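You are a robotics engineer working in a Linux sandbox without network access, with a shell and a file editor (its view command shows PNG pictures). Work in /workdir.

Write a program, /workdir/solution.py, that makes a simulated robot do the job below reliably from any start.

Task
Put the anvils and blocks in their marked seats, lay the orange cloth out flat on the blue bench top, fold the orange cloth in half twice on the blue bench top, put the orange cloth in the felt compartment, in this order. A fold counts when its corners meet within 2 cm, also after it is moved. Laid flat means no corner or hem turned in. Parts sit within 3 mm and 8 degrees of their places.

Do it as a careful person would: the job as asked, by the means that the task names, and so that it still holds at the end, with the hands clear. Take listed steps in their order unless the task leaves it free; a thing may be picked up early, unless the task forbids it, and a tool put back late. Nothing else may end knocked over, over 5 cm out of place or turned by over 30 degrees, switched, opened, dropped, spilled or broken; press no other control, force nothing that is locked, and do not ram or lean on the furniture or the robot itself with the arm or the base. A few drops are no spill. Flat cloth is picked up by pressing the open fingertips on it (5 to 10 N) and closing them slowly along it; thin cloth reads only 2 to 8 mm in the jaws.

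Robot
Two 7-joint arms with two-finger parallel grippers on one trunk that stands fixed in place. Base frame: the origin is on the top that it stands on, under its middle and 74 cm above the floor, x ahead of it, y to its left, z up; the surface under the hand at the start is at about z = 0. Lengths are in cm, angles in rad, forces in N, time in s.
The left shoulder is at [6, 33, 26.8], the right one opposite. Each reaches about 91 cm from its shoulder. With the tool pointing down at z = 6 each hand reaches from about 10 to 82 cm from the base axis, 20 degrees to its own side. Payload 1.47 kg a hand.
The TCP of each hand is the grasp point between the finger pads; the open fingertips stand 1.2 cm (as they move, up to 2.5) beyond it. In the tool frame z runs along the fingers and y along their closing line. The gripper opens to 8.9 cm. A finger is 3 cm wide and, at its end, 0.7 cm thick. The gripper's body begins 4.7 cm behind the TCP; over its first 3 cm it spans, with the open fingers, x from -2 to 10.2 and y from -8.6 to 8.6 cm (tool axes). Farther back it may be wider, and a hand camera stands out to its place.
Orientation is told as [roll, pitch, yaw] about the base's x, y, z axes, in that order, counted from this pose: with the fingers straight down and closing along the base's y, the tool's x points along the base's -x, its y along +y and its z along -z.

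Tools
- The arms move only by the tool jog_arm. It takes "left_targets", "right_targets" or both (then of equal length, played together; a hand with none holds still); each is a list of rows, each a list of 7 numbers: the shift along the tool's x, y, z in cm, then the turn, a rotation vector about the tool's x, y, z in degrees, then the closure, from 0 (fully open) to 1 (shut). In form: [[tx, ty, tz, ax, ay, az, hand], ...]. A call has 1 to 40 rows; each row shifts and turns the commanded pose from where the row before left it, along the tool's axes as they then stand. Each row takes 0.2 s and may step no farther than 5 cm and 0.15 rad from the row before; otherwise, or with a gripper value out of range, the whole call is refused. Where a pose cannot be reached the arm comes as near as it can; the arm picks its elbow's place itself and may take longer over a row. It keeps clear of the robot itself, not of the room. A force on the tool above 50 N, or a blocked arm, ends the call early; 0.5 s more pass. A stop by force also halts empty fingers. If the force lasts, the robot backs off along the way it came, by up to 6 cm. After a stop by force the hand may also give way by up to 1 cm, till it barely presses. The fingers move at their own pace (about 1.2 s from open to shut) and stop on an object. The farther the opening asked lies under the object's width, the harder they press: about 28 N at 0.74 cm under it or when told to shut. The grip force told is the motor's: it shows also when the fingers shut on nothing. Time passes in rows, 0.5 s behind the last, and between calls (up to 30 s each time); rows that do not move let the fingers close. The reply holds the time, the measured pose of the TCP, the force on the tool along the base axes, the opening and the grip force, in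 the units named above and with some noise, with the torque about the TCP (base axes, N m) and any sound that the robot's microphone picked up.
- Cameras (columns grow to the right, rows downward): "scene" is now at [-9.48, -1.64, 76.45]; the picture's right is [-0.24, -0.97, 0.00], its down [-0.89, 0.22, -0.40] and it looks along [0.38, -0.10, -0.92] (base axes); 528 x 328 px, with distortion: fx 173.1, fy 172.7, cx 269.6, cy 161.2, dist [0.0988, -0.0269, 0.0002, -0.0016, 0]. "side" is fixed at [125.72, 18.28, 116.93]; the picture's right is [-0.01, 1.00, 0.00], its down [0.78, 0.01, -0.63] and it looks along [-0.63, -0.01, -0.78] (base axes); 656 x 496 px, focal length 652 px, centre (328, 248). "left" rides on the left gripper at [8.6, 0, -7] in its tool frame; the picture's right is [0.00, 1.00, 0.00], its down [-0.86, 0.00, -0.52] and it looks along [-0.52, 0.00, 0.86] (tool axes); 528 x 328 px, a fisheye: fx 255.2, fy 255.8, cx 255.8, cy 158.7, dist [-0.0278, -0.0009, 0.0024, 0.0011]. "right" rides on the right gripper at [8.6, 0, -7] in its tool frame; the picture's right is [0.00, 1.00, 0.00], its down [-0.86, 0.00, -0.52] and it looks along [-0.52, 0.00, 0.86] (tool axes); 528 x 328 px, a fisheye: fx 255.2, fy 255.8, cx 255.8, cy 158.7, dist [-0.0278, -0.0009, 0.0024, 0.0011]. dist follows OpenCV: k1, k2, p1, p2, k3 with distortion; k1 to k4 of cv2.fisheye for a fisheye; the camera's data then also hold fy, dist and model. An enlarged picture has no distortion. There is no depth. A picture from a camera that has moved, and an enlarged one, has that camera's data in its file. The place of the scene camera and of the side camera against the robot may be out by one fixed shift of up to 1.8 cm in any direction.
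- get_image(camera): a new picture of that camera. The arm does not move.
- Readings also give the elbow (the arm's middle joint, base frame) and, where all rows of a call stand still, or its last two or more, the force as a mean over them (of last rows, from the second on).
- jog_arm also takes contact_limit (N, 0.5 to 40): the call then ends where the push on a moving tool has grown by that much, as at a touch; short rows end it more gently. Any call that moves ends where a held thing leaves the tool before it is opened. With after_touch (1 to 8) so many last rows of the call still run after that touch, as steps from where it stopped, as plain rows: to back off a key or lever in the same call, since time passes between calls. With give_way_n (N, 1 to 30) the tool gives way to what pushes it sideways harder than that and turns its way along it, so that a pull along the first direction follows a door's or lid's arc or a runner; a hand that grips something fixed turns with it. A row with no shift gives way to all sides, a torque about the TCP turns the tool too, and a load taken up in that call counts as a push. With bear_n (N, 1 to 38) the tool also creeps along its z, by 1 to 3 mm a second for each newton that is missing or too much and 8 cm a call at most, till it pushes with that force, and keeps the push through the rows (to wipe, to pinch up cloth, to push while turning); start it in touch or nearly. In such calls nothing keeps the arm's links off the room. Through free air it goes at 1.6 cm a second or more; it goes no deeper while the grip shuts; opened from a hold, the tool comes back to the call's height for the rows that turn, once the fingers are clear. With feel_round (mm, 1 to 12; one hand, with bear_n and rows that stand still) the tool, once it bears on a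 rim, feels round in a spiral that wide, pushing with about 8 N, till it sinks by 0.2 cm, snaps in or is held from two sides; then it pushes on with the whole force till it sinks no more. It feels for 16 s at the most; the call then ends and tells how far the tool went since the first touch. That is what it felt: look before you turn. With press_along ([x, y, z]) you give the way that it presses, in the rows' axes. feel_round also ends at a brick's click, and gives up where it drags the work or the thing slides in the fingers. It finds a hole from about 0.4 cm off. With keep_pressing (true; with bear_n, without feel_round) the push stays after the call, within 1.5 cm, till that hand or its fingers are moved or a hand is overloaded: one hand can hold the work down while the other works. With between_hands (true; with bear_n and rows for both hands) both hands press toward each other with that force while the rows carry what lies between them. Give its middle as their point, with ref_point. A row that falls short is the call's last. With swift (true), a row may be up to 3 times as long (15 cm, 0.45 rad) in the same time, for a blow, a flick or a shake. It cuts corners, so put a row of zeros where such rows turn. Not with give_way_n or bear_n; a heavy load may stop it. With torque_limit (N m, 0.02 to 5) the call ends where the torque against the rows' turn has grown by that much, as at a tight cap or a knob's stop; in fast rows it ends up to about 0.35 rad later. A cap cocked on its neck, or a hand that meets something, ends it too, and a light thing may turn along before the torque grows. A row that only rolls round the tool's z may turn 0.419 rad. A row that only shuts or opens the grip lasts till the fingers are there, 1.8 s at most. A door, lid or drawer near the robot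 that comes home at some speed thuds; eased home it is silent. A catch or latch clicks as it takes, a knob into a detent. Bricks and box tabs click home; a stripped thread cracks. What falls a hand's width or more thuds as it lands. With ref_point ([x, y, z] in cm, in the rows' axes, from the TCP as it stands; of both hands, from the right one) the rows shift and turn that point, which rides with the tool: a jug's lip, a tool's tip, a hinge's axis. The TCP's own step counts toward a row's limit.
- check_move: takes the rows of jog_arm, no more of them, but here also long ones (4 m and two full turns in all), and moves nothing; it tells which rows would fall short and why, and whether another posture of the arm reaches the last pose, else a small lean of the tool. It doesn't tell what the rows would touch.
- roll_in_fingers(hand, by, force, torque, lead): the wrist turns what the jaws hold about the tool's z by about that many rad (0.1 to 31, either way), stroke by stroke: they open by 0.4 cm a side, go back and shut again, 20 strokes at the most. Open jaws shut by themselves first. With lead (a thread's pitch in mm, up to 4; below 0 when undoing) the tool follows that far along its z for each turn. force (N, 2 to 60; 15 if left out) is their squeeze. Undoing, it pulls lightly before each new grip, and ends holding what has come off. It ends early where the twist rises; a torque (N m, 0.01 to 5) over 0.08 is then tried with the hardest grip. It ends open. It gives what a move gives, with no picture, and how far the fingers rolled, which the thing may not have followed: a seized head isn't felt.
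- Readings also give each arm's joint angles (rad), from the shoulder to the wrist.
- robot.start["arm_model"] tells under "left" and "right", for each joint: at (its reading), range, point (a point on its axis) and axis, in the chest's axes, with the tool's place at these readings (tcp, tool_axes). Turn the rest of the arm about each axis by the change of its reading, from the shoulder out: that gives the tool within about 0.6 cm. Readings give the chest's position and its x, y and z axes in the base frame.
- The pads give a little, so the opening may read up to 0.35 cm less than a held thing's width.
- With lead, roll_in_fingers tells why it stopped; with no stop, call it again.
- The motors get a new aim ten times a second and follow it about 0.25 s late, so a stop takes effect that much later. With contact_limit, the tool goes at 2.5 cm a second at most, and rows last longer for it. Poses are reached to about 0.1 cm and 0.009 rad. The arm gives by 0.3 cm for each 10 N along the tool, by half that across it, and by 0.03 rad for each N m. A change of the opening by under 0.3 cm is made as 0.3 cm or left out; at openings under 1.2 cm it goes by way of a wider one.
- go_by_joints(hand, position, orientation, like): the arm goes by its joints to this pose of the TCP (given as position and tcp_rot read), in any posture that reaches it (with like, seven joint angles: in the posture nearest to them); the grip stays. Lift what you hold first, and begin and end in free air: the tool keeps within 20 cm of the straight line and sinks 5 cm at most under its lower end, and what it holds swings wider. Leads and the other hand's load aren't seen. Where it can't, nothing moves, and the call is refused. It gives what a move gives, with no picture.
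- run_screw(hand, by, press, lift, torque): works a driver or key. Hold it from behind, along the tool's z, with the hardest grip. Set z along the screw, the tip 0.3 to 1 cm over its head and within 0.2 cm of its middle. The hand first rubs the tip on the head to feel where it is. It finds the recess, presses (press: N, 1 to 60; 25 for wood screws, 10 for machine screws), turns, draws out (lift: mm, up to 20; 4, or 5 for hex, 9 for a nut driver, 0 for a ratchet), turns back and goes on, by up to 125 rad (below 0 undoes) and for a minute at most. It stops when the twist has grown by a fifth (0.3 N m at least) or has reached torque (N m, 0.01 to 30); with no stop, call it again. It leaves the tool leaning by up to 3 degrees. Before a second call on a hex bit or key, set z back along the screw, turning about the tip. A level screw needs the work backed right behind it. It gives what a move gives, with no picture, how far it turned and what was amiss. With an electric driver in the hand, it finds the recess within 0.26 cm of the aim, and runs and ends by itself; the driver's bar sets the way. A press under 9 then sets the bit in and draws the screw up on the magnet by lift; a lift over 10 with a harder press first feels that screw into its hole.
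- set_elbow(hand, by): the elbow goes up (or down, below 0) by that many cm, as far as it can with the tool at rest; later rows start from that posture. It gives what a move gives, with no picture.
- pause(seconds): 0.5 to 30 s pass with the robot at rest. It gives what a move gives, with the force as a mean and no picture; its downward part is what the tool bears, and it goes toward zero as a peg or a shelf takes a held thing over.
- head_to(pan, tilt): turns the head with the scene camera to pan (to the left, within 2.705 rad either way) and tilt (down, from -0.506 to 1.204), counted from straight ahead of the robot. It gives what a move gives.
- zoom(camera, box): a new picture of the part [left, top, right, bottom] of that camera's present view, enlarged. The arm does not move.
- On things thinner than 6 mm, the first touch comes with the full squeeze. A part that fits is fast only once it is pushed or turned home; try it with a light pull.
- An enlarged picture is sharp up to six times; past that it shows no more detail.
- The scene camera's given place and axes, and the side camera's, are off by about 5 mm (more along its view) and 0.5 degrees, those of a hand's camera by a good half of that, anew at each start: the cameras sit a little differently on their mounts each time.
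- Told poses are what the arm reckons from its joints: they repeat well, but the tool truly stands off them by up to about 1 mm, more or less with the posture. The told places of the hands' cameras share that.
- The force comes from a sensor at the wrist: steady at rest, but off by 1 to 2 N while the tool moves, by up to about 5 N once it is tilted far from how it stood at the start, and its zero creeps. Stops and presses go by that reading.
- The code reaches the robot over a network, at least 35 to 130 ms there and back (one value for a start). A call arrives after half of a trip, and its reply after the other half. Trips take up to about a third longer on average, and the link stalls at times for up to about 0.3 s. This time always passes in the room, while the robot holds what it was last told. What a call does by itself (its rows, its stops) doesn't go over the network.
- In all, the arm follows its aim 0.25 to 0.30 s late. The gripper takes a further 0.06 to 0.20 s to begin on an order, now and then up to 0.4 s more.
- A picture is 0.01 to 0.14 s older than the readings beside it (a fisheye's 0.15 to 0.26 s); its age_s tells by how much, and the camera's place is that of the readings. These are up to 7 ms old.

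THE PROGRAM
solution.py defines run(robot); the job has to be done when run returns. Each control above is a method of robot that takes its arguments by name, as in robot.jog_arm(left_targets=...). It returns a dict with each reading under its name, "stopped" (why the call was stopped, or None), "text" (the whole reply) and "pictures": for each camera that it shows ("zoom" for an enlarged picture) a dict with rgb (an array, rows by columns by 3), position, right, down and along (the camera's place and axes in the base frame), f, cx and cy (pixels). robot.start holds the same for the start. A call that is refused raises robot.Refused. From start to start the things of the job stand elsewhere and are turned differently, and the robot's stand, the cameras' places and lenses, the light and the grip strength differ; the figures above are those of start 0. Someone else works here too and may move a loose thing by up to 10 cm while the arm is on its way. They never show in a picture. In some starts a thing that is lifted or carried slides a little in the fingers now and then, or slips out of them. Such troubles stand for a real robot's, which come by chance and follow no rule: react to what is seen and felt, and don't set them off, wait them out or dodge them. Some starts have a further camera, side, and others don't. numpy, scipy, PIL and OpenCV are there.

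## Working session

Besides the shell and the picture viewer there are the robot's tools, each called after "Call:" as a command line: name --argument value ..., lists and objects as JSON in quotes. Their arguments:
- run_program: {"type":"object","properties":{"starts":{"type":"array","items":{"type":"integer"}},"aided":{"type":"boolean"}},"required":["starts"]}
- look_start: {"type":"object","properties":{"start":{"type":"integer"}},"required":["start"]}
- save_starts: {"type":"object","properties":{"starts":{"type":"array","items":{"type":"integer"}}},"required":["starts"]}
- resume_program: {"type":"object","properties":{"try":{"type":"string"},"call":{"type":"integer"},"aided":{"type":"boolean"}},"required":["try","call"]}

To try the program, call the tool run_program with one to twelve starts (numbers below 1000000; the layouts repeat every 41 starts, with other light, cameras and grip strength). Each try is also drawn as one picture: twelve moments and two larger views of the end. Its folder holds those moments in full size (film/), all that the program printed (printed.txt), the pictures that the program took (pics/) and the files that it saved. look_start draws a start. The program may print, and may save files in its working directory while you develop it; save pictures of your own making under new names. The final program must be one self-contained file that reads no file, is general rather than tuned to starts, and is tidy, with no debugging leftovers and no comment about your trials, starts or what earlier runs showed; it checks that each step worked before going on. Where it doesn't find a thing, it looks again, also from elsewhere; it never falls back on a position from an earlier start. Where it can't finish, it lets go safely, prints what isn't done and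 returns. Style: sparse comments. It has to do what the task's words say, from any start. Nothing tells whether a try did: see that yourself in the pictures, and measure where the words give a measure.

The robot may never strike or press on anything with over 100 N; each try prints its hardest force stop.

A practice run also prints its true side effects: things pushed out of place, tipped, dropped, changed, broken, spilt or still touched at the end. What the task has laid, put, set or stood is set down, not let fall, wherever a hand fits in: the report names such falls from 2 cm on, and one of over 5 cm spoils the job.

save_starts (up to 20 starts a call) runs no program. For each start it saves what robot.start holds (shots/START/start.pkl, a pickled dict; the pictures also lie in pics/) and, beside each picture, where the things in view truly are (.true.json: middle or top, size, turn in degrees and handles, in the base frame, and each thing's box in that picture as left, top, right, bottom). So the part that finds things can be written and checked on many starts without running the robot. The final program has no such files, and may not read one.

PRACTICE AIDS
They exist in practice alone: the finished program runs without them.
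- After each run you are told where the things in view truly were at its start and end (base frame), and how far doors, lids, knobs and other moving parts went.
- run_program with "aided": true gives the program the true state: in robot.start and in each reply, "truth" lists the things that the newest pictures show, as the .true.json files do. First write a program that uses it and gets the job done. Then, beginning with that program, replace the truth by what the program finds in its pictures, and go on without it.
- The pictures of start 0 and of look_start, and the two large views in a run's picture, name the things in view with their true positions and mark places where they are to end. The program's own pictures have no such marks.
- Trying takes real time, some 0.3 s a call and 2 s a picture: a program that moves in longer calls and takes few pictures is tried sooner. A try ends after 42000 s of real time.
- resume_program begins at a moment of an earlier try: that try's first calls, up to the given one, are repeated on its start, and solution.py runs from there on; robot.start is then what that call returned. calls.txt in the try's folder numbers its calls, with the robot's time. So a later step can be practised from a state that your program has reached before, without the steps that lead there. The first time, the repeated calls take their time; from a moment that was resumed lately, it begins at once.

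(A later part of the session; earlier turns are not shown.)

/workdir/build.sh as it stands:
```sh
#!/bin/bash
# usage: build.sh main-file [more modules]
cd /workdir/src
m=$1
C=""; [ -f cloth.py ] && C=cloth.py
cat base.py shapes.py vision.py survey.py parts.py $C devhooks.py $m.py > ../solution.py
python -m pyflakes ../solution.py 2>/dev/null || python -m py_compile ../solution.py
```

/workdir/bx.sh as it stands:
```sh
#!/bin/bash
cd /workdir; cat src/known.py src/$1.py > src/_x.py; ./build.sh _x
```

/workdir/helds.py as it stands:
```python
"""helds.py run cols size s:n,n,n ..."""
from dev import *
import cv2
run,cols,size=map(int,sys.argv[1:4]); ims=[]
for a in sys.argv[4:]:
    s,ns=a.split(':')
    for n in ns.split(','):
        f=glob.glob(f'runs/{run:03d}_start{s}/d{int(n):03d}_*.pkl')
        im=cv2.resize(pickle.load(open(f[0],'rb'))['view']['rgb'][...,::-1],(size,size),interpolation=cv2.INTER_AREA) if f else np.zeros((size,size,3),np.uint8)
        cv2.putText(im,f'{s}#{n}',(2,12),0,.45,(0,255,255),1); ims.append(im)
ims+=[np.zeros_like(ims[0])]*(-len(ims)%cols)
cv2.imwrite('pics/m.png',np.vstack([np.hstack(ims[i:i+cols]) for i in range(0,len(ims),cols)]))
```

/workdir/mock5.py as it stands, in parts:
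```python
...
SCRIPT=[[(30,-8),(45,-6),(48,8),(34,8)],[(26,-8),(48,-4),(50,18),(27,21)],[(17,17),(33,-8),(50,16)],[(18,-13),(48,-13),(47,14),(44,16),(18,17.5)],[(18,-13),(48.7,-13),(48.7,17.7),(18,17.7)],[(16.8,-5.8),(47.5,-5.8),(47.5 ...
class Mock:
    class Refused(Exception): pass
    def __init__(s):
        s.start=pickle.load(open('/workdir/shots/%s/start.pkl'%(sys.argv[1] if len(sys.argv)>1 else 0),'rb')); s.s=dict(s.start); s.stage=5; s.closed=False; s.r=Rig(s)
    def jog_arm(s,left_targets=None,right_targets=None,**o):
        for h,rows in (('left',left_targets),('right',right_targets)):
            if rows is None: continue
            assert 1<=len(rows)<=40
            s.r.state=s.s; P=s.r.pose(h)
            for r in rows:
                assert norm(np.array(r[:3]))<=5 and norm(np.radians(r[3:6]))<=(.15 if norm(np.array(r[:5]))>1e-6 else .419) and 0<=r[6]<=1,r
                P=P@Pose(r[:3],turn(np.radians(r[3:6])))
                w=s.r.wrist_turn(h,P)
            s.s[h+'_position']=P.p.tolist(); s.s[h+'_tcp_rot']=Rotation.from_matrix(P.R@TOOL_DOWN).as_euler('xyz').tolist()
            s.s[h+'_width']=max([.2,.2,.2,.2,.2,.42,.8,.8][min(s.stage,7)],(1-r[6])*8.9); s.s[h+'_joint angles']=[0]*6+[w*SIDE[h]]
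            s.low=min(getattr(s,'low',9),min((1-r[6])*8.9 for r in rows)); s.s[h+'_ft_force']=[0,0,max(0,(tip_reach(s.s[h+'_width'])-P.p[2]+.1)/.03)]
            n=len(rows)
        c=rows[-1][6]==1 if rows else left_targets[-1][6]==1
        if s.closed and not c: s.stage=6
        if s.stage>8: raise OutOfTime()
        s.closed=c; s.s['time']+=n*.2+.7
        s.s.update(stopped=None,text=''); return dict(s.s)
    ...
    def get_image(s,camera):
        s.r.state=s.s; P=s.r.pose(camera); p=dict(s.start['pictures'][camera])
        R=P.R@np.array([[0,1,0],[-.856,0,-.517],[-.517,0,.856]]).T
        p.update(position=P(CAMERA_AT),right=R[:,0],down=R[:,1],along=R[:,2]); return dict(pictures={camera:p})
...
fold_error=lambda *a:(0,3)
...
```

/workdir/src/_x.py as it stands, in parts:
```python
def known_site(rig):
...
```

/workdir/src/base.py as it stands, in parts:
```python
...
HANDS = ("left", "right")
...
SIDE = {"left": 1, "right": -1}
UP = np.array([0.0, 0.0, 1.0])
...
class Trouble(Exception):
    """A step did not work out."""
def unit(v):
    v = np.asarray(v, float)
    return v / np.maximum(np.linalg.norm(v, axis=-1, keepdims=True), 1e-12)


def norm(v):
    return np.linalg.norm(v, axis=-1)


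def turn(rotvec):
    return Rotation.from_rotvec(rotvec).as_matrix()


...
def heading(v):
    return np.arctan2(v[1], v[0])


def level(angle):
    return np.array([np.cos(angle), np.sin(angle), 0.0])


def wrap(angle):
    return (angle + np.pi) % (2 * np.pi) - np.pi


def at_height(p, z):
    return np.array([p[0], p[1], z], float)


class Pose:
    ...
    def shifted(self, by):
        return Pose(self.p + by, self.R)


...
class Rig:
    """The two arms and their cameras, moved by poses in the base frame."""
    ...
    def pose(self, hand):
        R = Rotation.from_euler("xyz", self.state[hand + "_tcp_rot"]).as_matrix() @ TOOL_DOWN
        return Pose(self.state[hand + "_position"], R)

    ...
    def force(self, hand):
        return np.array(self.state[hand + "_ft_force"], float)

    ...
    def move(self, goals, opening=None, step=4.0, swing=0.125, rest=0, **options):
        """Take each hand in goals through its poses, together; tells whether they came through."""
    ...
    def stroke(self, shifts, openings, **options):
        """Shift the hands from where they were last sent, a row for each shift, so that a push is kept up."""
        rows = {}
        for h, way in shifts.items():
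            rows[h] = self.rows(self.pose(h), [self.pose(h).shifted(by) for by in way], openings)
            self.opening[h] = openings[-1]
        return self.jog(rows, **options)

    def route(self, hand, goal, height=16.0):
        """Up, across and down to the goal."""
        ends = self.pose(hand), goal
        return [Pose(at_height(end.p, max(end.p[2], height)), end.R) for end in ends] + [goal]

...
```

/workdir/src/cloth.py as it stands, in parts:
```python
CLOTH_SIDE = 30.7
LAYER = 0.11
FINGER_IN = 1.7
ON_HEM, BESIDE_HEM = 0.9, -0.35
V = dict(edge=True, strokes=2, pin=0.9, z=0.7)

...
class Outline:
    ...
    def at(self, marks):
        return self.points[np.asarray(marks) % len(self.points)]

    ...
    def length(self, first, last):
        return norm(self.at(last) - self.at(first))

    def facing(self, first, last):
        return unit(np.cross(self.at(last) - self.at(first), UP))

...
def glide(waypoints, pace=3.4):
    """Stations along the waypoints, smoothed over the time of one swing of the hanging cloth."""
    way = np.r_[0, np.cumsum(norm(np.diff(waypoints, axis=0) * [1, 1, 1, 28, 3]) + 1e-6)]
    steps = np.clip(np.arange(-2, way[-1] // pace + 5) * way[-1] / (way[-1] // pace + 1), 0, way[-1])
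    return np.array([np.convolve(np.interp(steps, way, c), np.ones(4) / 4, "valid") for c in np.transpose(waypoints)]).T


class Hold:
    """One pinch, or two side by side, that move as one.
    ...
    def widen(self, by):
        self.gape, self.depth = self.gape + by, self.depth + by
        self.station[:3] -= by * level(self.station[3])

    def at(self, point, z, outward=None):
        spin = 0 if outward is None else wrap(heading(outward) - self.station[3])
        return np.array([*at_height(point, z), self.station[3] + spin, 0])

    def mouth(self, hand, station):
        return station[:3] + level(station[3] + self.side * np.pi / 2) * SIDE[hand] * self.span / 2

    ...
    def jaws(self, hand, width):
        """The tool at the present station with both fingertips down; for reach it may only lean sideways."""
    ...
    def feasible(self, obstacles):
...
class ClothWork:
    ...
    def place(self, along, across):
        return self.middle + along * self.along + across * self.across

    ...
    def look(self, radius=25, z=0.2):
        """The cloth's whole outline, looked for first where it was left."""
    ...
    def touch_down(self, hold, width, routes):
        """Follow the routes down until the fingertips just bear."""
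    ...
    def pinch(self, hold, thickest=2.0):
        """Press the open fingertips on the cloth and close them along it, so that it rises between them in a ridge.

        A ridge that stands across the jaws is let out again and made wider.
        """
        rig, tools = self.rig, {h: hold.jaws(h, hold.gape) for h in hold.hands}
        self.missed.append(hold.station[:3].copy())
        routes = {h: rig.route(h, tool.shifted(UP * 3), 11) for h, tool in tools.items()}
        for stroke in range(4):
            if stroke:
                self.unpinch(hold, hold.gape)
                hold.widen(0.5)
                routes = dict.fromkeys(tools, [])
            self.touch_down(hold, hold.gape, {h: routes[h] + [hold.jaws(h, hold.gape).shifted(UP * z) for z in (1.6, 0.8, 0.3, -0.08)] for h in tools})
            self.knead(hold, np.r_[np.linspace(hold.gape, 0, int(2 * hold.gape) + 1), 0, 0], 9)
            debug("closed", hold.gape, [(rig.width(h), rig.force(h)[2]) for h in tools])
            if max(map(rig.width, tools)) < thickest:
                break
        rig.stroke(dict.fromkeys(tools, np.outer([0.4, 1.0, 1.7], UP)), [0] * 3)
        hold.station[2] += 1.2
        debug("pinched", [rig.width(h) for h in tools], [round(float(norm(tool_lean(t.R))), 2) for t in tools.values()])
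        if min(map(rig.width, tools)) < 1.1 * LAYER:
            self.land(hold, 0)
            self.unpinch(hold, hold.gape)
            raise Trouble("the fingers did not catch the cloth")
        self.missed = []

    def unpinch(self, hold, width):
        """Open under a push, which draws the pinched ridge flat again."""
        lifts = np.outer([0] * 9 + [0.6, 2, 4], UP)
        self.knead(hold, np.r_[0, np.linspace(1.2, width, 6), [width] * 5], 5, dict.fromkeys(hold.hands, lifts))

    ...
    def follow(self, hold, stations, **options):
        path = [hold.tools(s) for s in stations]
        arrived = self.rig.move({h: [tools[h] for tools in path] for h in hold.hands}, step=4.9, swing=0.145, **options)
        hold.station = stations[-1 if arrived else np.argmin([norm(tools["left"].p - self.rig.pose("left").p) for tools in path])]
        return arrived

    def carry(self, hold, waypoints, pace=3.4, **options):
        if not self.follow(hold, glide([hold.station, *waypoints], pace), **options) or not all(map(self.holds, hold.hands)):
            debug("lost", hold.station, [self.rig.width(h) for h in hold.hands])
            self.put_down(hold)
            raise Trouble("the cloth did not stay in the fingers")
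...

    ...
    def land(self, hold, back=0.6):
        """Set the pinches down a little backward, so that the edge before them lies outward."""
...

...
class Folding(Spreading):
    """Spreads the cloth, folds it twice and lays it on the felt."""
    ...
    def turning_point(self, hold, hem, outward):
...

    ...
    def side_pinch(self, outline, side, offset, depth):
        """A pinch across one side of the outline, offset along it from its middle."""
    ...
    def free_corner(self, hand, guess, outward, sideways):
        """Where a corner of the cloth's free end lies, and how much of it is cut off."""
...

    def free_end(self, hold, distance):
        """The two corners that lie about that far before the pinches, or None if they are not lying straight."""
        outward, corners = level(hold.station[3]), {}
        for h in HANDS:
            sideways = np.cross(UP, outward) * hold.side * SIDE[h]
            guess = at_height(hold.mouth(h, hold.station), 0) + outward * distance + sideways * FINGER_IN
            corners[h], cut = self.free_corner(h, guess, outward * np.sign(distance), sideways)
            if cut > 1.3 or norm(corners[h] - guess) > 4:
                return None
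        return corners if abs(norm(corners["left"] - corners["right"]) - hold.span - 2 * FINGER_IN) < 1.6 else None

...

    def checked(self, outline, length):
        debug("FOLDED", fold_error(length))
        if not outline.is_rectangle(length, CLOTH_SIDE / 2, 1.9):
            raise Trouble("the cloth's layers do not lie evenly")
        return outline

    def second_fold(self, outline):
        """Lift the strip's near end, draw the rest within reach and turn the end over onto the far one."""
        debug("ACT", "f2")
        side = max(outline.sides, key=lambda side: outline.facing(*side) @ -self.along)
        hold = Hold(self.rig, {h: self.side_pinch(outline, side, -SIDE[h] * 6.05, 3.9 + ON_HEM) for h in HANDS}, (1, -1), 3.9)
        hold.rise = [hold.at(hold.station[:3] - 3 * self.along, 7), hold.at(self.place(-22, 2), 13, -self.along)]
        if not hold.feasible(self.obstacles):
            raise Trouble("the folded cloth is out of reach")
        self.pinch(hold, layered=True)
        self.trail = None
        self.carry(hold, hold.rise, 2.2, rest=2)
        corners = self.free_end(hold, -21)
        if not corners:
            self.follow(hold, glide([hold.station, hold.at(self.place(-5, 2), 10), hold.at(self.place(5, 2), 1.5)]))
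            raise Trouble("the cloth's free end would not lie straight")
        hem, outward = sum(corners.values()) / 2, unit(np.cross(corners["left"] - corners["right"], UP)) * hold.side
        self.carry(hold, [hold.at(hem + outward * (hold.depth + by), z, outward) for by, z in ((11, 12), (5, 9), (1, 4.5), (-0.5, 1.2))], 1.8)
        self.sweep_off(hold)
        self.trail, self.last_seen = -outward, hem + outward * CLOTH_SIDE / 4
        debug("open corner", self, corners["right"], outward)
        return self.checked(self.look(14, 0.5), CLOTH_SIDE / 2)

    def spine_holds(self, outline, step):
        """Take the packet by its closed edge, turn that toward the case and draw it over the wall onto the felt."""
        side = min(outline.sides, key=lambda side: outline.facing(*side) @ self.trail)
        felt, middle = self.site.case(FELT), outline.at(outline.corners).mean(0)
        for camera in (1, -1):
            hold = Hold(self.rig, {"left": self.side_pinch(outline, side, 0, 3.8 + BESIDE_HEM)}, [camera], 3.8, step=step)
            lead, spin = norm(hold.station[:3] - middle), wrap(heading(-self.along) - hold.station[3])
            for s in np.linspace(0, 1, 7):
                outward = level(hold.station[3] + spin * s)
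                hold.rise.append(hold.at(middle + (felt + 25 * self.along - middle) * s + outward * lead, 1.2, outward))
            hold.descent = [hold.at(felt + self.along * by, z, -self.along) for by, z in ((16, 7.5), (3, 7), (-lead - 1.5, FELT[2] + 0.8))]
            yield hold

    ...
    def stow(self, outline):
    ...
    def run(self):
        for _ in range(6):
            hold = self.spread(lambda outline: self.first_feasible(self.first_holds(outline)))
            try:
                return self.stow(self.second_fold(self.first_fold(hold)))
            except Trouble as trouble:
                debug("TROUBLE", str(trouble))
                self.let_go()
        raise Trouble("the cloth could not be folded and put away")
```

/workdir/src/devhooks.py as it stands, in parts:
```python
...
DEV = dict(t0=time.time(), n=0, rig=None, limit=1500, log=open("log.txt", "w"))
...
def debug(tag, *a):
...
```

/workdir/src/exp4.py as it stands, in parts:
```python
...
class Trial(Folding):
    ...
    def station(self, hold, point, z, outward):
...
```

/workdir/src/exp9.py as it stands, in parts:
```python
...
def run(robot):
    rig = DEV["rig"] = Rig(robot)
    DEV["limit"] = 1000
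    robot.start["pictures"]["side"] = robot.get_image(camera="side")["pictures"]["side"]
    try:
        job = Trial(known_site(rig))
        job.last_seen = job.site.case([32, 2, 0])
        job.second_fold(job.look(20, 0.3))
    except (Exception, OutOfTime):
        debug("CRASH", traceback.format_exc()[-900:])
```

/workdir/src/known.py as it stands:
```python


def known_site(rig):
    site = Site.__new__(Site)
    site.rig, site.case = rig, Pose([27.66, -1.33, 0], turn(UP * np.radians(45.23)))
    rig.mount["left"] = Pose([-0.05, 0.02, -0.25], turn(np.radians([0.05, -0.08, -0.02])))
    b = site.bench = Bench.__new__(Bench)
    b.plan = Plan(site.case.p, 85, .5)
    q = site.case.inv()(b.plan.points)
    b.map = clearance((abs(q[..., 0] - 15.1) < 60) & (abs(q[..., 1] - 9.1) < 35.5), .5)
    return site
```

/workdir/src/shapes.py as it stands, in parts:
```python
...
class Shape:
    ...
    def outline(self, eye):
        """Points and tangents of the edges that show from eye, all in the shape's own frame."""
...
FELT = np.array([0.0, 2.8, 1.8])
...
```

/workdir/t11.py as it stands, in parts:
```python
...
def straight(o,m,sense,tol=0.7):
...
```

```bash
cd /workdir; sed -i 's/    DEV\["limit"\] = 1000/    DEV.update(limit=1000, t0=time.time())/' src/exp9.py; ./bx.sh exp9; grep -c "t0=time.time())" solution.py
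```

```text
1
```

Call:
resume_program --try "014_start7" --call 62 --aided true

```text
start 7: the program ran to its end; ended at 206 s after 31 calls; force stops 0; side effects: anvil cloth is still touched; picture: runs/027_start7/film.png
truly, at the start (base frame, cm): flat anvil middle [51.6, -9.6, 1.8], turned 12.0 degrees; vee anvil middle [39.2, -20.1, 3.4], turned -50.0 degrees; steel hardness block middle [33.4, -21.4, 2.1], turned 45.0 degrees; brass hardness block middle [44.7, -12.7, 2.1], turned -130.0 degrees; orange cloth middle [65.9, 21.5, 2.2], its own corners [[58.5, 21.8, 0.7], [69.7, 29.6, 2.3], [66.0, 25.4, 5.8], [64.1, 7.4, 0.1]], 26% lying open; blue bench top top [31.8, 15.6, 0.0], turned 45.0 degrees; felt compartment top [25.6, 0.5, 1.8], turned 45.0 degrees; anvil case middle [27.6, -1.5, 2.7], turned 45.0 degrees; anvil case work board middle [30.0, -3.9, 1.7], turned 45.0 degrees
truly, at the end (base frame, cm): flat anvil middle [51.6, -9.6, 1.8], turned 12.0 degrees; vee anvil middle [39.2, -20.1, 3.4], turned -50.0 degrees; steel hardness block middle [33.4, -21.4, 2.1], turned 45.0 degrees; brass hardness block middle [44.7, -12.7, 2.1], turned -130.0 degrees; orange cloth middle [49.5, 24.4, 5.6], its own corners [[47.7, 11.2, 0.1], [56.8, 22.0, 10.6], [57.3, 22.0, 8.8], [46.0, 11.2, 0.3]], 27% lying open; blue bench top top [31.8, 15.6, 0.0], turned 45.0 degrees; felt compartment top [25.6, 0.5, 1.8], turned 45.0 degrees; anvil case middle [27.6, -1.5, 2.7], turned 45.0 degrees; anvil case work board middle [30.0, -3.9, 1.7], turned 45.0 degrees
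```

```bash
cd /workdir; grep -v -e " jog: {[^}]*}  *$" -e "down:" runs/027_start7/log.txt | sed 's/np.float64//g' | cut -c1-420; python helds.py 27 5 318 7:2,3,4,5,6,7,8,9,10,11,12,13,14,15,16,17,18
```

```text
[154 2] brink: -26.63982 [33.11  0.07  0.  ]
[158 22] look: #1 490.09 [[15.4, 30.8, 15.4, 31.4], [0.2, 0.2, 0.4, 0.3], [1.7, 1.7, 1.7, 1.7]] ([[47.5, -5.3, 0.2], [16.9, -5.7, 0.2], [16.4, -6.8, 0.1], [47.8, -5.8, 0.1]], 1.9, 0.5)
[168 124] closed: 6.20 [(0.57, (10.2)), (1.15, (9.0))]
[177 242] closed: 6.70 [(0.32, (10.0)), (1.2, (9.1))]
[186 400] closed: 7.20 [(0.27, (10.0)), (0.27, (7.4))]
[188 432] pinched: [0.27, 0.27] [0.0, 0.0]
[188 439] hand: #2 ([[47.9, -3.8, 0.2], [23.4, -5.7, 0.5], [22.2, -6.4, 0.1], [48.1, -4.2, 0.1]], 4.6, 0.4)
[190 483] peek: #3 [0.27, 0.27] ([[45.7, -4.3, 0.2], [24.5, -5.8, 6.9], [24.6, -6.3, 5.0], [46.0, -4.7, 0.1]], 11.0, 0.35)
[190 488] hand: #4 ([[45.7, -4.3, 0.2], [24.5, -5.8, 6.9], [24.6, -6.3, 5.0], [46.0, -4.7, 0.1]], 11.0, 0.35)
[193 554] peek: #5 [0.27, 0.27] ([[17.7, -10.4, 0.8], [15.8, -10.2, 23.5], [15.8, -10.7, 21.6], [16.2, -10.3, 0.7]], 27.7, 0.05)
[193 558] hand: #6 ([[17.8, -10.4, 0.8], [15.8, -10.2, 23.5], [15.8, -10.7, 21.6], [16.1, -10.3, 0.7]], 27.7, 0.05)
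[197 644] peek: #7 [0.27, 0.27] ([[23.7, -6.5, 0.1], [36.9, -4.3, 10.5], [37.4, -4.7, 8.7], [22.2, -5.0, 0.3]], 15.0, 0.27)
[197 648] corner: #8 left [20.67  8.18  0.  ] 1.33 -2.57 1.55 ([[23.7, -6.5, 0.1], [36.9, -4.3, 10.5], [37.4, -4.7, 8.7], [22.2, -5.0, 0.3]], 15.0, 0.27)
[201 721] peek: #9 [0.27, 0.27] ([[17.4, -4.5, 0.8], [15.7, -4.2, 23.4], [15.8, -4.7, 21.5], [16.4, -4.2, 0.6]], 27.6, 0.05)
[201 725] hand: #10 ([[17.5, -4.5, 0.7], [15.7, -4.2, 23.4], [15.8, -4.7, 21.5], [16.4, -4.2, 0.6]], 27.6, 0.05)
[205 803] peek: #11 [0.27, 0.27] ([[23.0, -5.4, 0.1], [37.1, -4.3, 10.6], [37.4, -4.6, 8.8], [21.8, -4.2, 0.3]], 15.1, 0.27)
[205 808] corner: #12 left [21.66 10.41  0.  ] 0.34 -0.34 0.63 ([[23.0, -5.4, 0.1], [37.1, -4.3, 10.6], [37.4, -4.6, 8.8], [21.8, -4.2, 0.3]], 15.1, 0.27)
[205 818] corner: #13 right [22.11 -5.59  0.  ] -0.11 0.84 1.43 ([[23.0, -5.4, 0.1], [37.1, -4.3, 10.6], [37.4, -4.6, 8.8], [21.8, -4.2, 0.3]], 15.1, 0.27)
[205 818] CRASH: Traceback (most recent call last): |   File "solution.py", line 2029, in run |     job.second_fold(job.look(20, 0.3)) |     ~~~~~~~~~~~~~~~^^^^^^^^^^^^^^^^^^^ |   File "solution.py", line 2011, in second_fold |     hem, outward = sum(corners.values()) / 2, unit(np.cross(corners["left"] - corners["right"], UP)) * hold.side |                        ^^^^^^^^^^^^^^ | AttributeError: 'NoneType' object has
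```

View /workdir/pics/m.png

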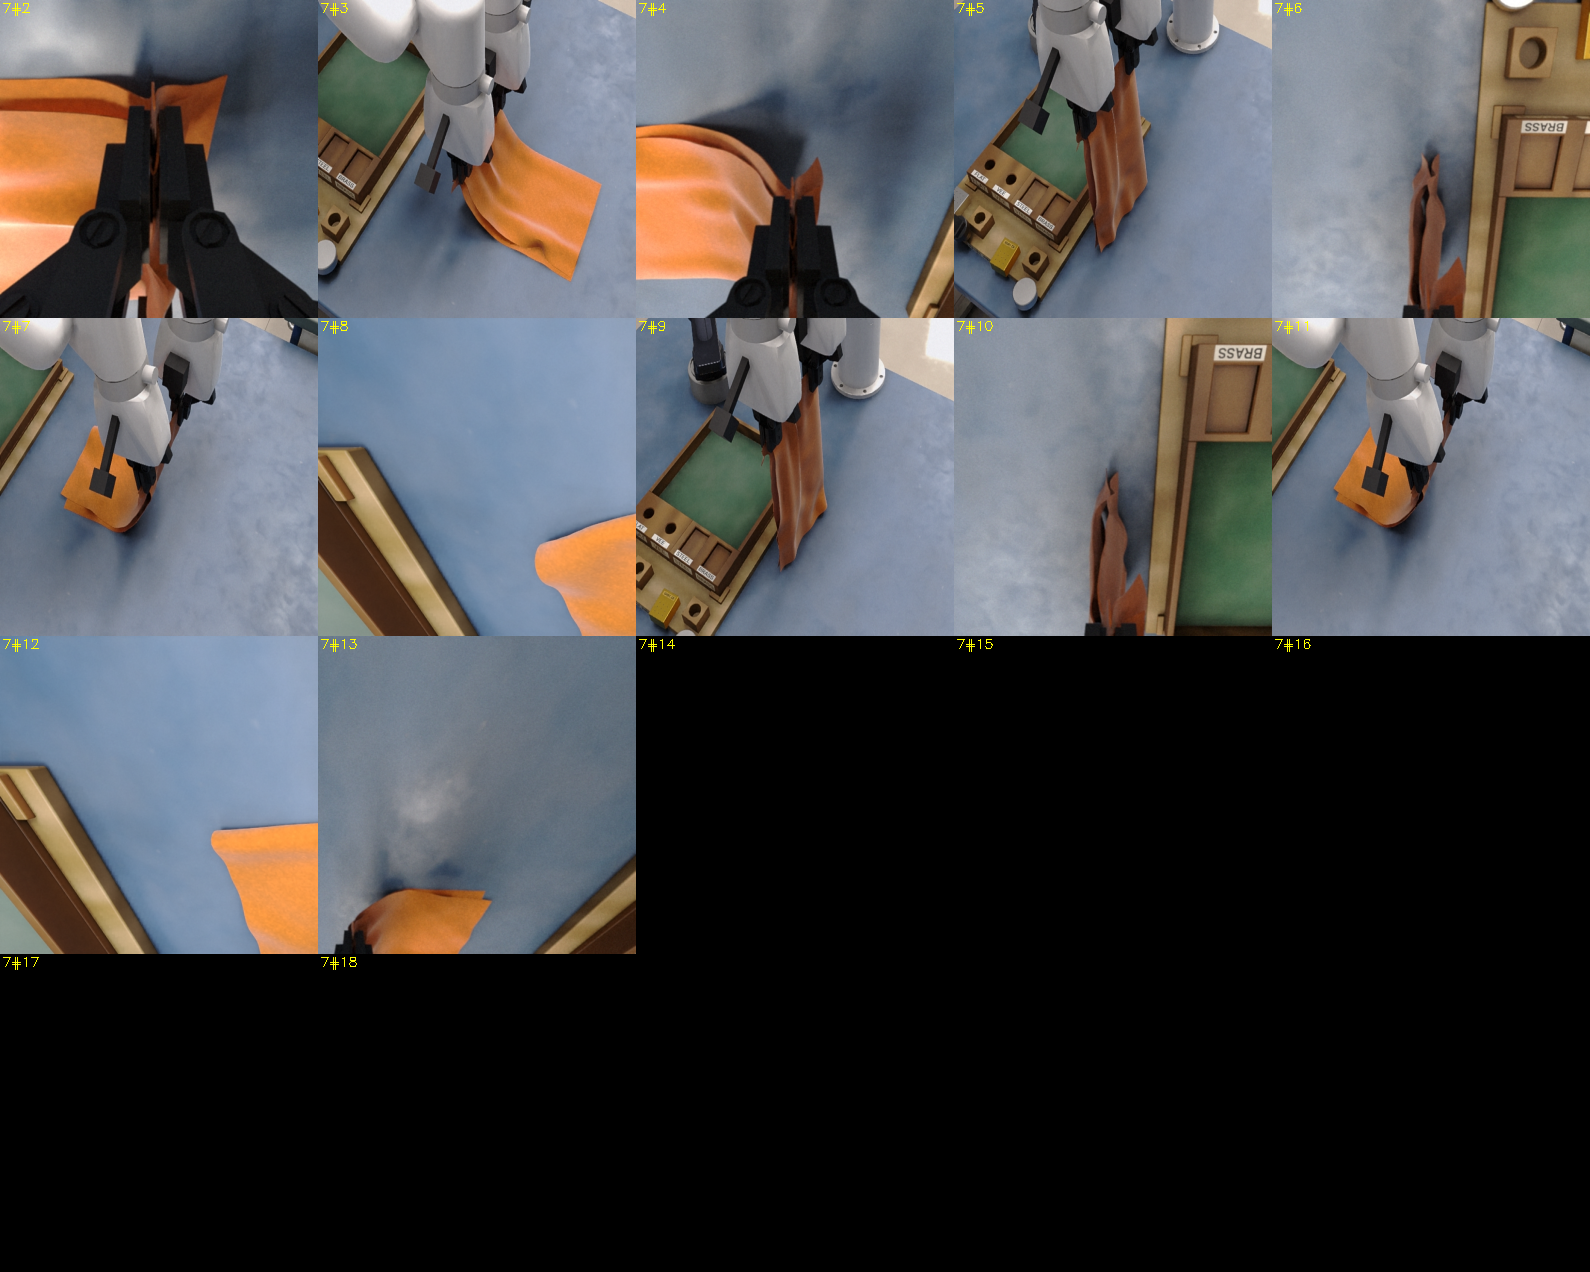

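```bash
cd /workdir; python - <<'E'
s=open('src/cloth.py').read()
s=s.replace('''        for stroke in range(4):
            if stroke:
                self.unpinch(hold, hold.gape)
                hold.widen(0.5)
''','''        for wider in (0, 1.1, -1.7, 1.1):
            if wider:
                self.unpinch(hold, hold.gape)
                hold.widen(wider)
''').replace("is let out again and made wider.","is let out and made again, of another size.")
a=s.index("    def free_end("); b=s.index("    def checked(")
s=s[:a]+'''    def free_end(self, hold, bluntest):
        """The two corners that lie before the pinches, or None if they are not lying straight."""
        outward, corners = level(hold.station[3]), {}
        for h in HANDS:
            sideways = np.cross(UP, outward) * hold.side * SIDE[h]
            guess = at_height(hold.mouth(h, hold.station), 0) + outward * (self.TRAIN - hold.depth) + sideways * FINGER_IN
            corner, cut = self.free_corner(h, guess, outward, sideways)
            if cut > bluntest or norm(corner - guess) > 4:
                return None
            corners[h] = corner - 0.5 * max(cut - 0.4, 0) * (outward + sideways)
        return corners if abs(norm(corners["left"] - corners["right"]) - hold.span - 2 * FINGER_IN) < 1.8 else None

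    def double_over(self, hold, layers):
        """Lay the free half down backward, then bring the held end forward and set it down on top."""
        self.trail, self.held = None, []
        for way_up in (hold.rise, hold.rise[-2:], hold.rise[-2:]):
            self.carry(hold, way_up)
            self.carry(hold, hold.descent, 3, rest=3)
            corners = self.free_end(hold, 1 + 0.3 * layers)
            if corners:
                break
            debug("ACT", "re")
        else:
            self.follow(hold, glide([hold.station, hold.at(hold.station[:3] - 6 * level(hold.station[3]), 1.3)]))
            raise Trouble("the cloth's free end would not lie straight")
        hem, line = sum(corners.values()) / 2, unit(corners["left"] - corners["right"])
        if layers == 2:
            hem = corners["right"] + line * (hold.span / 2 + FINGER_IN)
        outward, left = np.cross(line, UP) * hold.side, hold.depth - V["over"][layers - 1]
        self.carry(hold, [hold.at(hem - outward * by, z, outward) for by, z in ((left + 6.5, 10.5), (left + 1.5, 4.5), (left, 2.1))], 2.2)
        self.trail, self.last_seen, hold.ground = outward, hem - outward * CLOTH_SIDE / 4, (layers - 1) * 2 * LAYER
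        self.land(hold)
        self.unpinch(hold, hold.gape + 0.2)
        debug("open corner", self, corners["right"], outward)

    def first_fold(self, hold):
        debug("ACT", "f1")
        self.pinch(hold, 0.6)
        self.double_over(hold, 1)
        return self.checked(self.look(20, 0.3), CLOTH_SIDE)

'''+s[b:]
a=s.index("    def second_fold("); b=s.index("    def spine_holds(")
s=s[:a]+'''    def second_fold(self, outline):
        """Like the first, from the strip's near end; only a wide pinch gathers both layers."""
        debug("ACT", "f2")
        outward, gape = -self.along, 7.2
        side = max(outline.sides, key=lambda side: outline.facing(*side) @ outward)
        edge = outline.length(*side) / 2 - FINGER_IN - 0.1
        hold = Hold(self.rig, {h: self.side_pinch(outline, side, edge - by, gape + ON_HEM) for h, by in zip(HANDS, (12, 0))}, (1, -1), gape)
        if not hold.feasible(self.obstacles):
            raise Trouble("the folded cloth is out of reach")
        self.pinch(hold, 0.6)
        drop, hem = CLOTH_SIDE - hold.depth, self.place(-11, 2)
        hold.rise = [hold.at(hem + outward * by, z, outward) for by, z in ((-3, 8), (1, drop + 2), (5, drop + 2))]
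        hold.descent = [hold.at(hem - outward * by, drop - z, outward) for by, z in ((2, 2.5), (9, 8))] + [self.turning_point(hold, hem, outward)]
        self.double_over(hold, 2)
        return self.checked(self.look(14, 0.5), CLOTH_SIDE / 2)

    def swivel(self, outline):
        """Press on the packet and turn it on the bench until its closed edge faces the case."""
        rig, middle = self.rig, outline.at(outline.corners).mean(0)
        spine = min((outline.facing(*side) for side in outline.sides), key=lambda facing: facing @ self.trail)
        hold = Hold(rig, {"left": (at_height(middle, 2 * LAYER), spine)}, [-1], 7.0, sweep=0)
        start, spin = hold.jaws("left", 7.0), wrap(heading(self.along) - heading(spine)) - np.pi
        self.touch_down(hold, 7.0, {"left": rig.route("left", start.shifted(UP * 3), 11) + [start.shifted(UP * z) for z in (1.6, 0.8, 0.3, 0.1)]})
        start, shift = rig.pose("left").shifted(UP * -0.05), at_height(self.site.case(FELT + [28, 0, 0]) - middle, 0)
        rig.move({"left": [Pose(start.p + shift * s, turn(UP * spin * s) @ start.R) for s in np.linspace(0, 1, 25)[1:]]}, swing=0.149, rest=1)
        debug("turned", rig.force("left"))
        rig.stroke({"left": np.outer([0.5, 1.5, 4], UP)}, [7.0] * 3)
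        self.trail, self.last_seen = self.along, middle + shift
        return self.checked(self.look(14, 0.5), CLOTH_SIDE / 2)

'''+s[b:]
s=s.replace("self.stow(self.second_fold(self.first_fold(hold)))","self.stow(self.swivel(self.second_fold(self.first_fold(hold))))")
s=s.replace("V = dict(edge=True, strokes=2, pin=0.9, z=0.7)","V = dict(edge=True, over=(1.4, 1.4))")
open('src/cloth.py','w').write(s)
E
cat > src/exp9.py <<'E'


def run(robot):
    rig = DEV["rig"] = Rig(robot)
    DEV.update(limit=1300, t0=time.time())
    robot.start["pictures"]["side"] = robot.get_image(camera="side")["pictures"]["side"]
    try:
        job = Folding(known_site(rig))
        job.last_seen = job.site.case([32, 2, 0])
        job.checked = lambda outline, length: (debug("FOLDED", fold_error(length)), outline)[1]
        free_end = job.free_end
        job.free_end = lambda hold, b: free_end(hold, 3)
        job.stow(job.swivel(job.second_fold(job.look(20, 0.3))))
    except (Exception, OutOfTime):
        debug("CRASH", traceback.format_exc()[-900:])
E
./bx.sh exp9; sed -i 's/^                w=s.r.wrist_turn(h,P)/                w=s.r.wrist_turn(h,P); TW.append(round(float(w),1)) if h=="left" else 0/; s/^class Mock:/TW=[]\nclass Mock:/' mock5.py; echo 'print(TW[::6])' >> mock5.py; python mock5.py | tail -9 | cut -c1-500
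```

```text
[61 1] ACT: st
[72 1] closed: 3.80 [(0.8, np.float64(12.947513841071908))]
[74 1] pinched: [0.8] [0.09]
[74 1] hand: #8 ([[-18.5, 20.6, 0.0], [-18.5, 20.6, 0.0], [-18.5, 20.6, 0.0], [-18.5, 20.6, 0.0]], 0, None)
[99 2] look: #11 192.27 [[14.3, 14.2, 14.1, 11.6], [0.8, 0.2, 0.1, 0.1], [1.9, 1.7, 1.7, 1.7]] ([[-18.5, 20.6, 0.0], [-18.5, 20.6, 0.0], [-18.5, 20.6,[102 2] look: #12 206.30 [[14.1, 14.0, 14.1, 14.2], [0.2, 0.1, 0.3, 0.2], [1.7, 1.7, 1.7, 1.7]] ([[-18.5, 20.6, 0.0], [-18.5, 20.6, 0.0], [-18.5, 20.6[102 2] FOLDED: (0, 3)
[102 2] STOWED: [32.48  7.59  1.8 ] (0, 3)
[102 2] CRASH: Traceback (most recent call last): |   File "/workdir/solution.py", line 2015, in run |     job.stow(job.swivel(job.second_fold(job.look(20, 0.3)))) |     ~~~~~~~~^^^^^^^^^^^^^^^^^^^^^^^^^^^^^^^^^^^^^^^^^^^^^^^^ |   File "/workdir/solution.py", line 1881, in stow |     raise Trouble("the cloth is not inside the felt compartment") | Trouble: the cloth is not inside the felt compartment | 

[-3.0, -2.2, -1.3, -0.5, 0.3, 1.2, 2.0, 2.5, 2.6, 2.7, 2.8, 2.8, 2.8, 2.7, 2.7, 2.7, 2.7, 2.9, 2.6, 2.4, 2.5, 2.6, 2.6, 2.6, 2.7, 2.7, 2.6, 2.6, 2.6, 2.0, 1.2, 0.4, -0.4, -0.4, -0.4, -1.0, -1.8, -2.6, 2.9, 2.7, 2.6, 2.3, 1.5, 0.8, 0.0, -0.2, -0.2, -0.2, -0.3, -0.3, -0.2, 0.1, 0.3, 0.4, 0.2, -0.6, -1.5, -2.3, -2.9, -2.4, -1.8, -1.1, -0.4, 0.3, 1.0, 1.8, 2.4, 2.6]
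```

```bash
cd /workdir; sed -i 's/spine)}, \[-1\], 7.0, sweep=0)/spine)}, [1], 7.0, sweep=0)/' src/cloth.py; ./bx.sh exp9; python mock5.py | tail -1 | cut -c100-400
```

```text
 2.4, 2.5, 2.6, 2.6, 2.6, 2.7, 2.7, 2.6, 2.6, 2.6, 2.7, 2.7, 2.7, 2.1, 1.3, 0.5, -0.3, -0.5, 0.3, 1.2, 2.0, 2.6, 2.3, 1.5, 0.8, 0.0, -0.2, -0.2, -0.2, -0.3, -0.3, -0.2, 0.1, 0.3, 0.4, 0.2, -0.6, -1.5, -2.3, -2.9, -2.4, -1.8, -1.1, -0.4, 0.3, 1.0, 1.8, 2.4, 2.6]
```

Call:
resume_program --try "014_start7" --call 62 --aided true

```text
start 7: the program ran to its end; ended at 263 s after 46 calls; force stops 0; side effects: none; picture: runs/028_start7/film.png
truly, at the start (base frame, cm): flat anvil middle [51.6, -9.6, 1.8], turned 12.0 degrees; vee anvil middle [39.2, -20.1, 3.4], turned -50.0 degrees; steel hardness block middle [33.4, -21.4, 2.1], turned 45.0 degrees; brass hardness block middle [44.7, -12.7, 2.1], turned -130.0 degrees; orange cloth middle [65.9, 21.5, 2.2], its own corners [[58.5, 21.8, 0.7], [69.7, 29.6, 2.3], [66.0, 25.4, 5.8], [64.1, 7.4, 0.1]], 26% lying open; blue bench top top [31.8, 15.6, 0.0], turned 45.0 degrees; felt compartment top [25.6, 0.5, 1.8], turned 45.0 degrees; anvil case middle [27.6, -1.5, 2.7], turned 45.0 degrees; anvil case work board middle [30.0, -3.9, 1.7], turned 45.0 degrees
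truly, at the end (base frame, cm): flat anvil middle [51.6, -9.6, 1.8], turned 12.0 degrees; vee anvil middle [39.2, -20.1, 3.4], turned -50.0 degrees; steel hardness block middle [33.4, -21.4, 2.1], turned 45.0 degrees; brass hardness block middle [44.7, -12.7, 2.1], turned -130.0 degrees; orange cloth middle [26.0, 1.0, 2.2], its own corners [[27.1, 11.9, 1.9], [25.1, 10.1, 2.0], [24.4, 9.4, 2.0], [28.0, 11.8, 2.1]], 26% lying open; blue bench top top [31.8, 15.6, 0.0], turned 45.0 degrees; felt compartment top [25.6, 0.5, 1.8], turned 45.0 degrees; anvil case middle [27.6, -1.5, 2.7], turned 45.0 degrees; anvil case work board middle [30.0, -3.9, 1.7], turned 45.0 degrees
```

```bash
cd /workdir; grep -v -e " jog: {[^}]*}  *$" runs/028_start7/log.txt | sed 's/np.float64//g' | cut -c1-260; python helds.py 28 5 318 7:3,4,5,6,7,8,9,10,12,13
```

```text
[154 2] brink: -26.63982 [33.11  0.07  0.  ]
[158 30] look: #1 490.05 [[15.4, 30.8, 15.4, 31.4], [0.2, 0.2, 0.4, 0.3], [1.7, 1.7, 1.7, 1.7]] ([[47.5, -5.3, 0.2], [16.9, -5.7, 0.2], [16.4, -6.8, 0.1], [47.8, -5.8, 0.1]], 1.9, 0.5)
[158 30] ACT: f2
[165 79] down: {'left': (([-0.4,  0.8,  6.7]), ([ 0.07,  0.06, -0.  ])), 'right': (([-0.3, -0.3,  4.5]), ([-0.18, -0.02,  0.01]))} [(0.0), (0.4)]
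[169 159] closed: 7.20 [(0.63, (10.7)), (0.63, (8.6))]
[174 218] down: {'left': (([-0.8,  0.3,  6.9]), ([0.19, 0.02, 0.01])), 'right': (([-0.5, -0.5,  4.6]), ([-0.04,  0.03,  0.01]))} [(0.0), (0.3)]
[178 301] closed: 8.30 [(0.84, (10.1)), (1.07, (7.1))]
[183 361] down: {'left': (([-1. ,  0.3,  6.9]), ([0.13, 0.05, 0.02])), 'right': (([ 0. , -0.4,  3.4]), ([-0.12,  0.03, -0.01]))} [(-0.2), (0.1)]
[187 426] closed: 6.60 [(0.27, (7.8)), (1.15, (9.2))]
[192 475] down: {'left': (([-0.5,  0. ,  5.4]), ([0.15, 0.08, 0.02])), 'right': (([-0.4, -0.6,  4.8]), ([-0.01,  0.04,  0.  ]))} [(-0.4), (0.3)]
[196 539] closed: 7.70 [(0.27, (9.8)), (1.2, (8.9))]
[198 565] pinched: [0.32, 0.36] [0.0, 0.0]
[201 616] peek: #2 [0.32, 0.36] ([[18.7, -5.7, 0.5], [16.1, -5.2, 23.0], [16.2, -5.8, 21.9], [16.8, -5.8, 0.7]], 27.0, 0.06)
[205 686] peek: #3 [0.32, 0.36] ([[22.8, -6.7, 0.1], [36.9, -5.2, 10.6], [37.4, -5.8, 9.6], [21.9, -5.8, 0.3]], 14.9, 0.27)
[205 689] corner: #4 left [21.37  9.21  0.  ] 0.74 -0.56 0.72 ([[22.8, -6.7, 0.1], [36.9, -5.2, 10.6], [37.4, -5.8, 9.6], [21.9, -5.8, 0.3]], 14.9, 0.27)
[205 700] corner: #5 right [21.96 -6.91  0.  ] 0.15 1.29 1.23 ([[22.8, -6.7, 0.1], [36.9, -5.2, 10.6], [37.4, -5.8, 9.6], [21.9, -5.8, 0.3]], 14.9, 0.27)
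[208 755] peek: #6 [0.32, 0.36] ([[22.8, -6.7, 0.1], [28.4, -5.7, 1.0], [28.4, -6.1, 0.3], [21.9, -5.8, 0.2]], 5.0, 0.25)
[210 790] down: {'left': (([ 0.7, -0.7,  1.8]), ([ 0.03,  0.03, -0.  ])), 'right': (([ 0.1, -0.1,  6.1]), ([-0.06,  0.05,  0.01]))} [(-0.1), (0.2)]
[213 832] hand: #7 ([[22.5, -7.2, 0.1], [23.5, -6.6, 0.3], [26.7, -6.5, 0.5], [21.4, -6.4, 0.3]], 2.0, 0.26) ('ERR', 5.24)
[218 846] look: #8 249.60 [[14.6, 15.9, 15.6, 15.4], [0.2, 0.8, 0.4, 0.2], [1.7, 2.1, 1.8, 1.7]] ([[22.5, -7.2, 0.1], [23.5, -6.6, 0.3], [26.7, -6.5, 0.5], [21.4, -6.4, 0.3]], 2.0, 0.26)
[218 846] FOLDED: ('ERR', 5.24)
[222 867] down: {'left': (([0.5, 0.1, 0.7]), ([ 0.06,  0.06, -0.  ]))} [(-0.3)]
[228 932] turned: [ 0.5 -0.1  0.2]
[235 956] look: #9 248.28 [[15.5, 15.5, 15.3, 15.4], [0.1, 0.3, 0.9, 0.4], [1.8, 1.6, 1.7, 2.1]] ([[33.9, 11.6, 0.1], [33.0, 10.9, 0.3], [29.6, 10.6, 0.5], [34.8, 10.8, 0.3]], 2.1, 0.27)
[235 956] FOLDED: ('ERR', 5.17)
[235 956] ACT: st
[243 980] down: {'left': (([ 0.7, -0.2,  1. ]), ([-0.03, -0.08, -0.  ]))} [(-0.3)]
[246 1013] closed: 3.80 [(1.07, (9.6))]
[247 1030] pinched: [1.05] [0.09]
[247 1032] hand: #10 ([[35.5, 11.2, 0.1], [34.3, 10.6, 0.3], [31.3, 10.5, 0.5], [36.5, 10.4, 0.2]], 3.0, 0.25)
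[249 1053] peek: #11 [1.07] ([[34.7, 10.2, 0.1], [33.1, 9.8, 0.3], [30.4, 10.2, 0.5], [35.5, 9.3, 0.2]], 2.7, 0.26)
[254 1097] peek: #12 [1.07] ([[9.0, 9.7, 1.9], [6.3, 9.9, 2.0], [5.3, 9.9, 2.1], [9.6, 9.0, 2.1]], 4.2, 0.26)
[263 1132] look: #13 248.43 [[14.6, 15.6, 14.9, 16.3], [0.2, 0.6, 0.2, 0.7], [2.0, 1.8, 1.7, 2.0]] ([[9.0, 9.7, 1.9], [6.3, 9.9, 2.0], [5.3, 9.9, 2.0], [9.6, 9.0, 2.1]], 4.2, 0.26)
[263 1132] FOLDED: ('ERR', 4.33)
[263 1132] STOWED: [9.7 8.6 1.8] ('ERR', 4.33)
```

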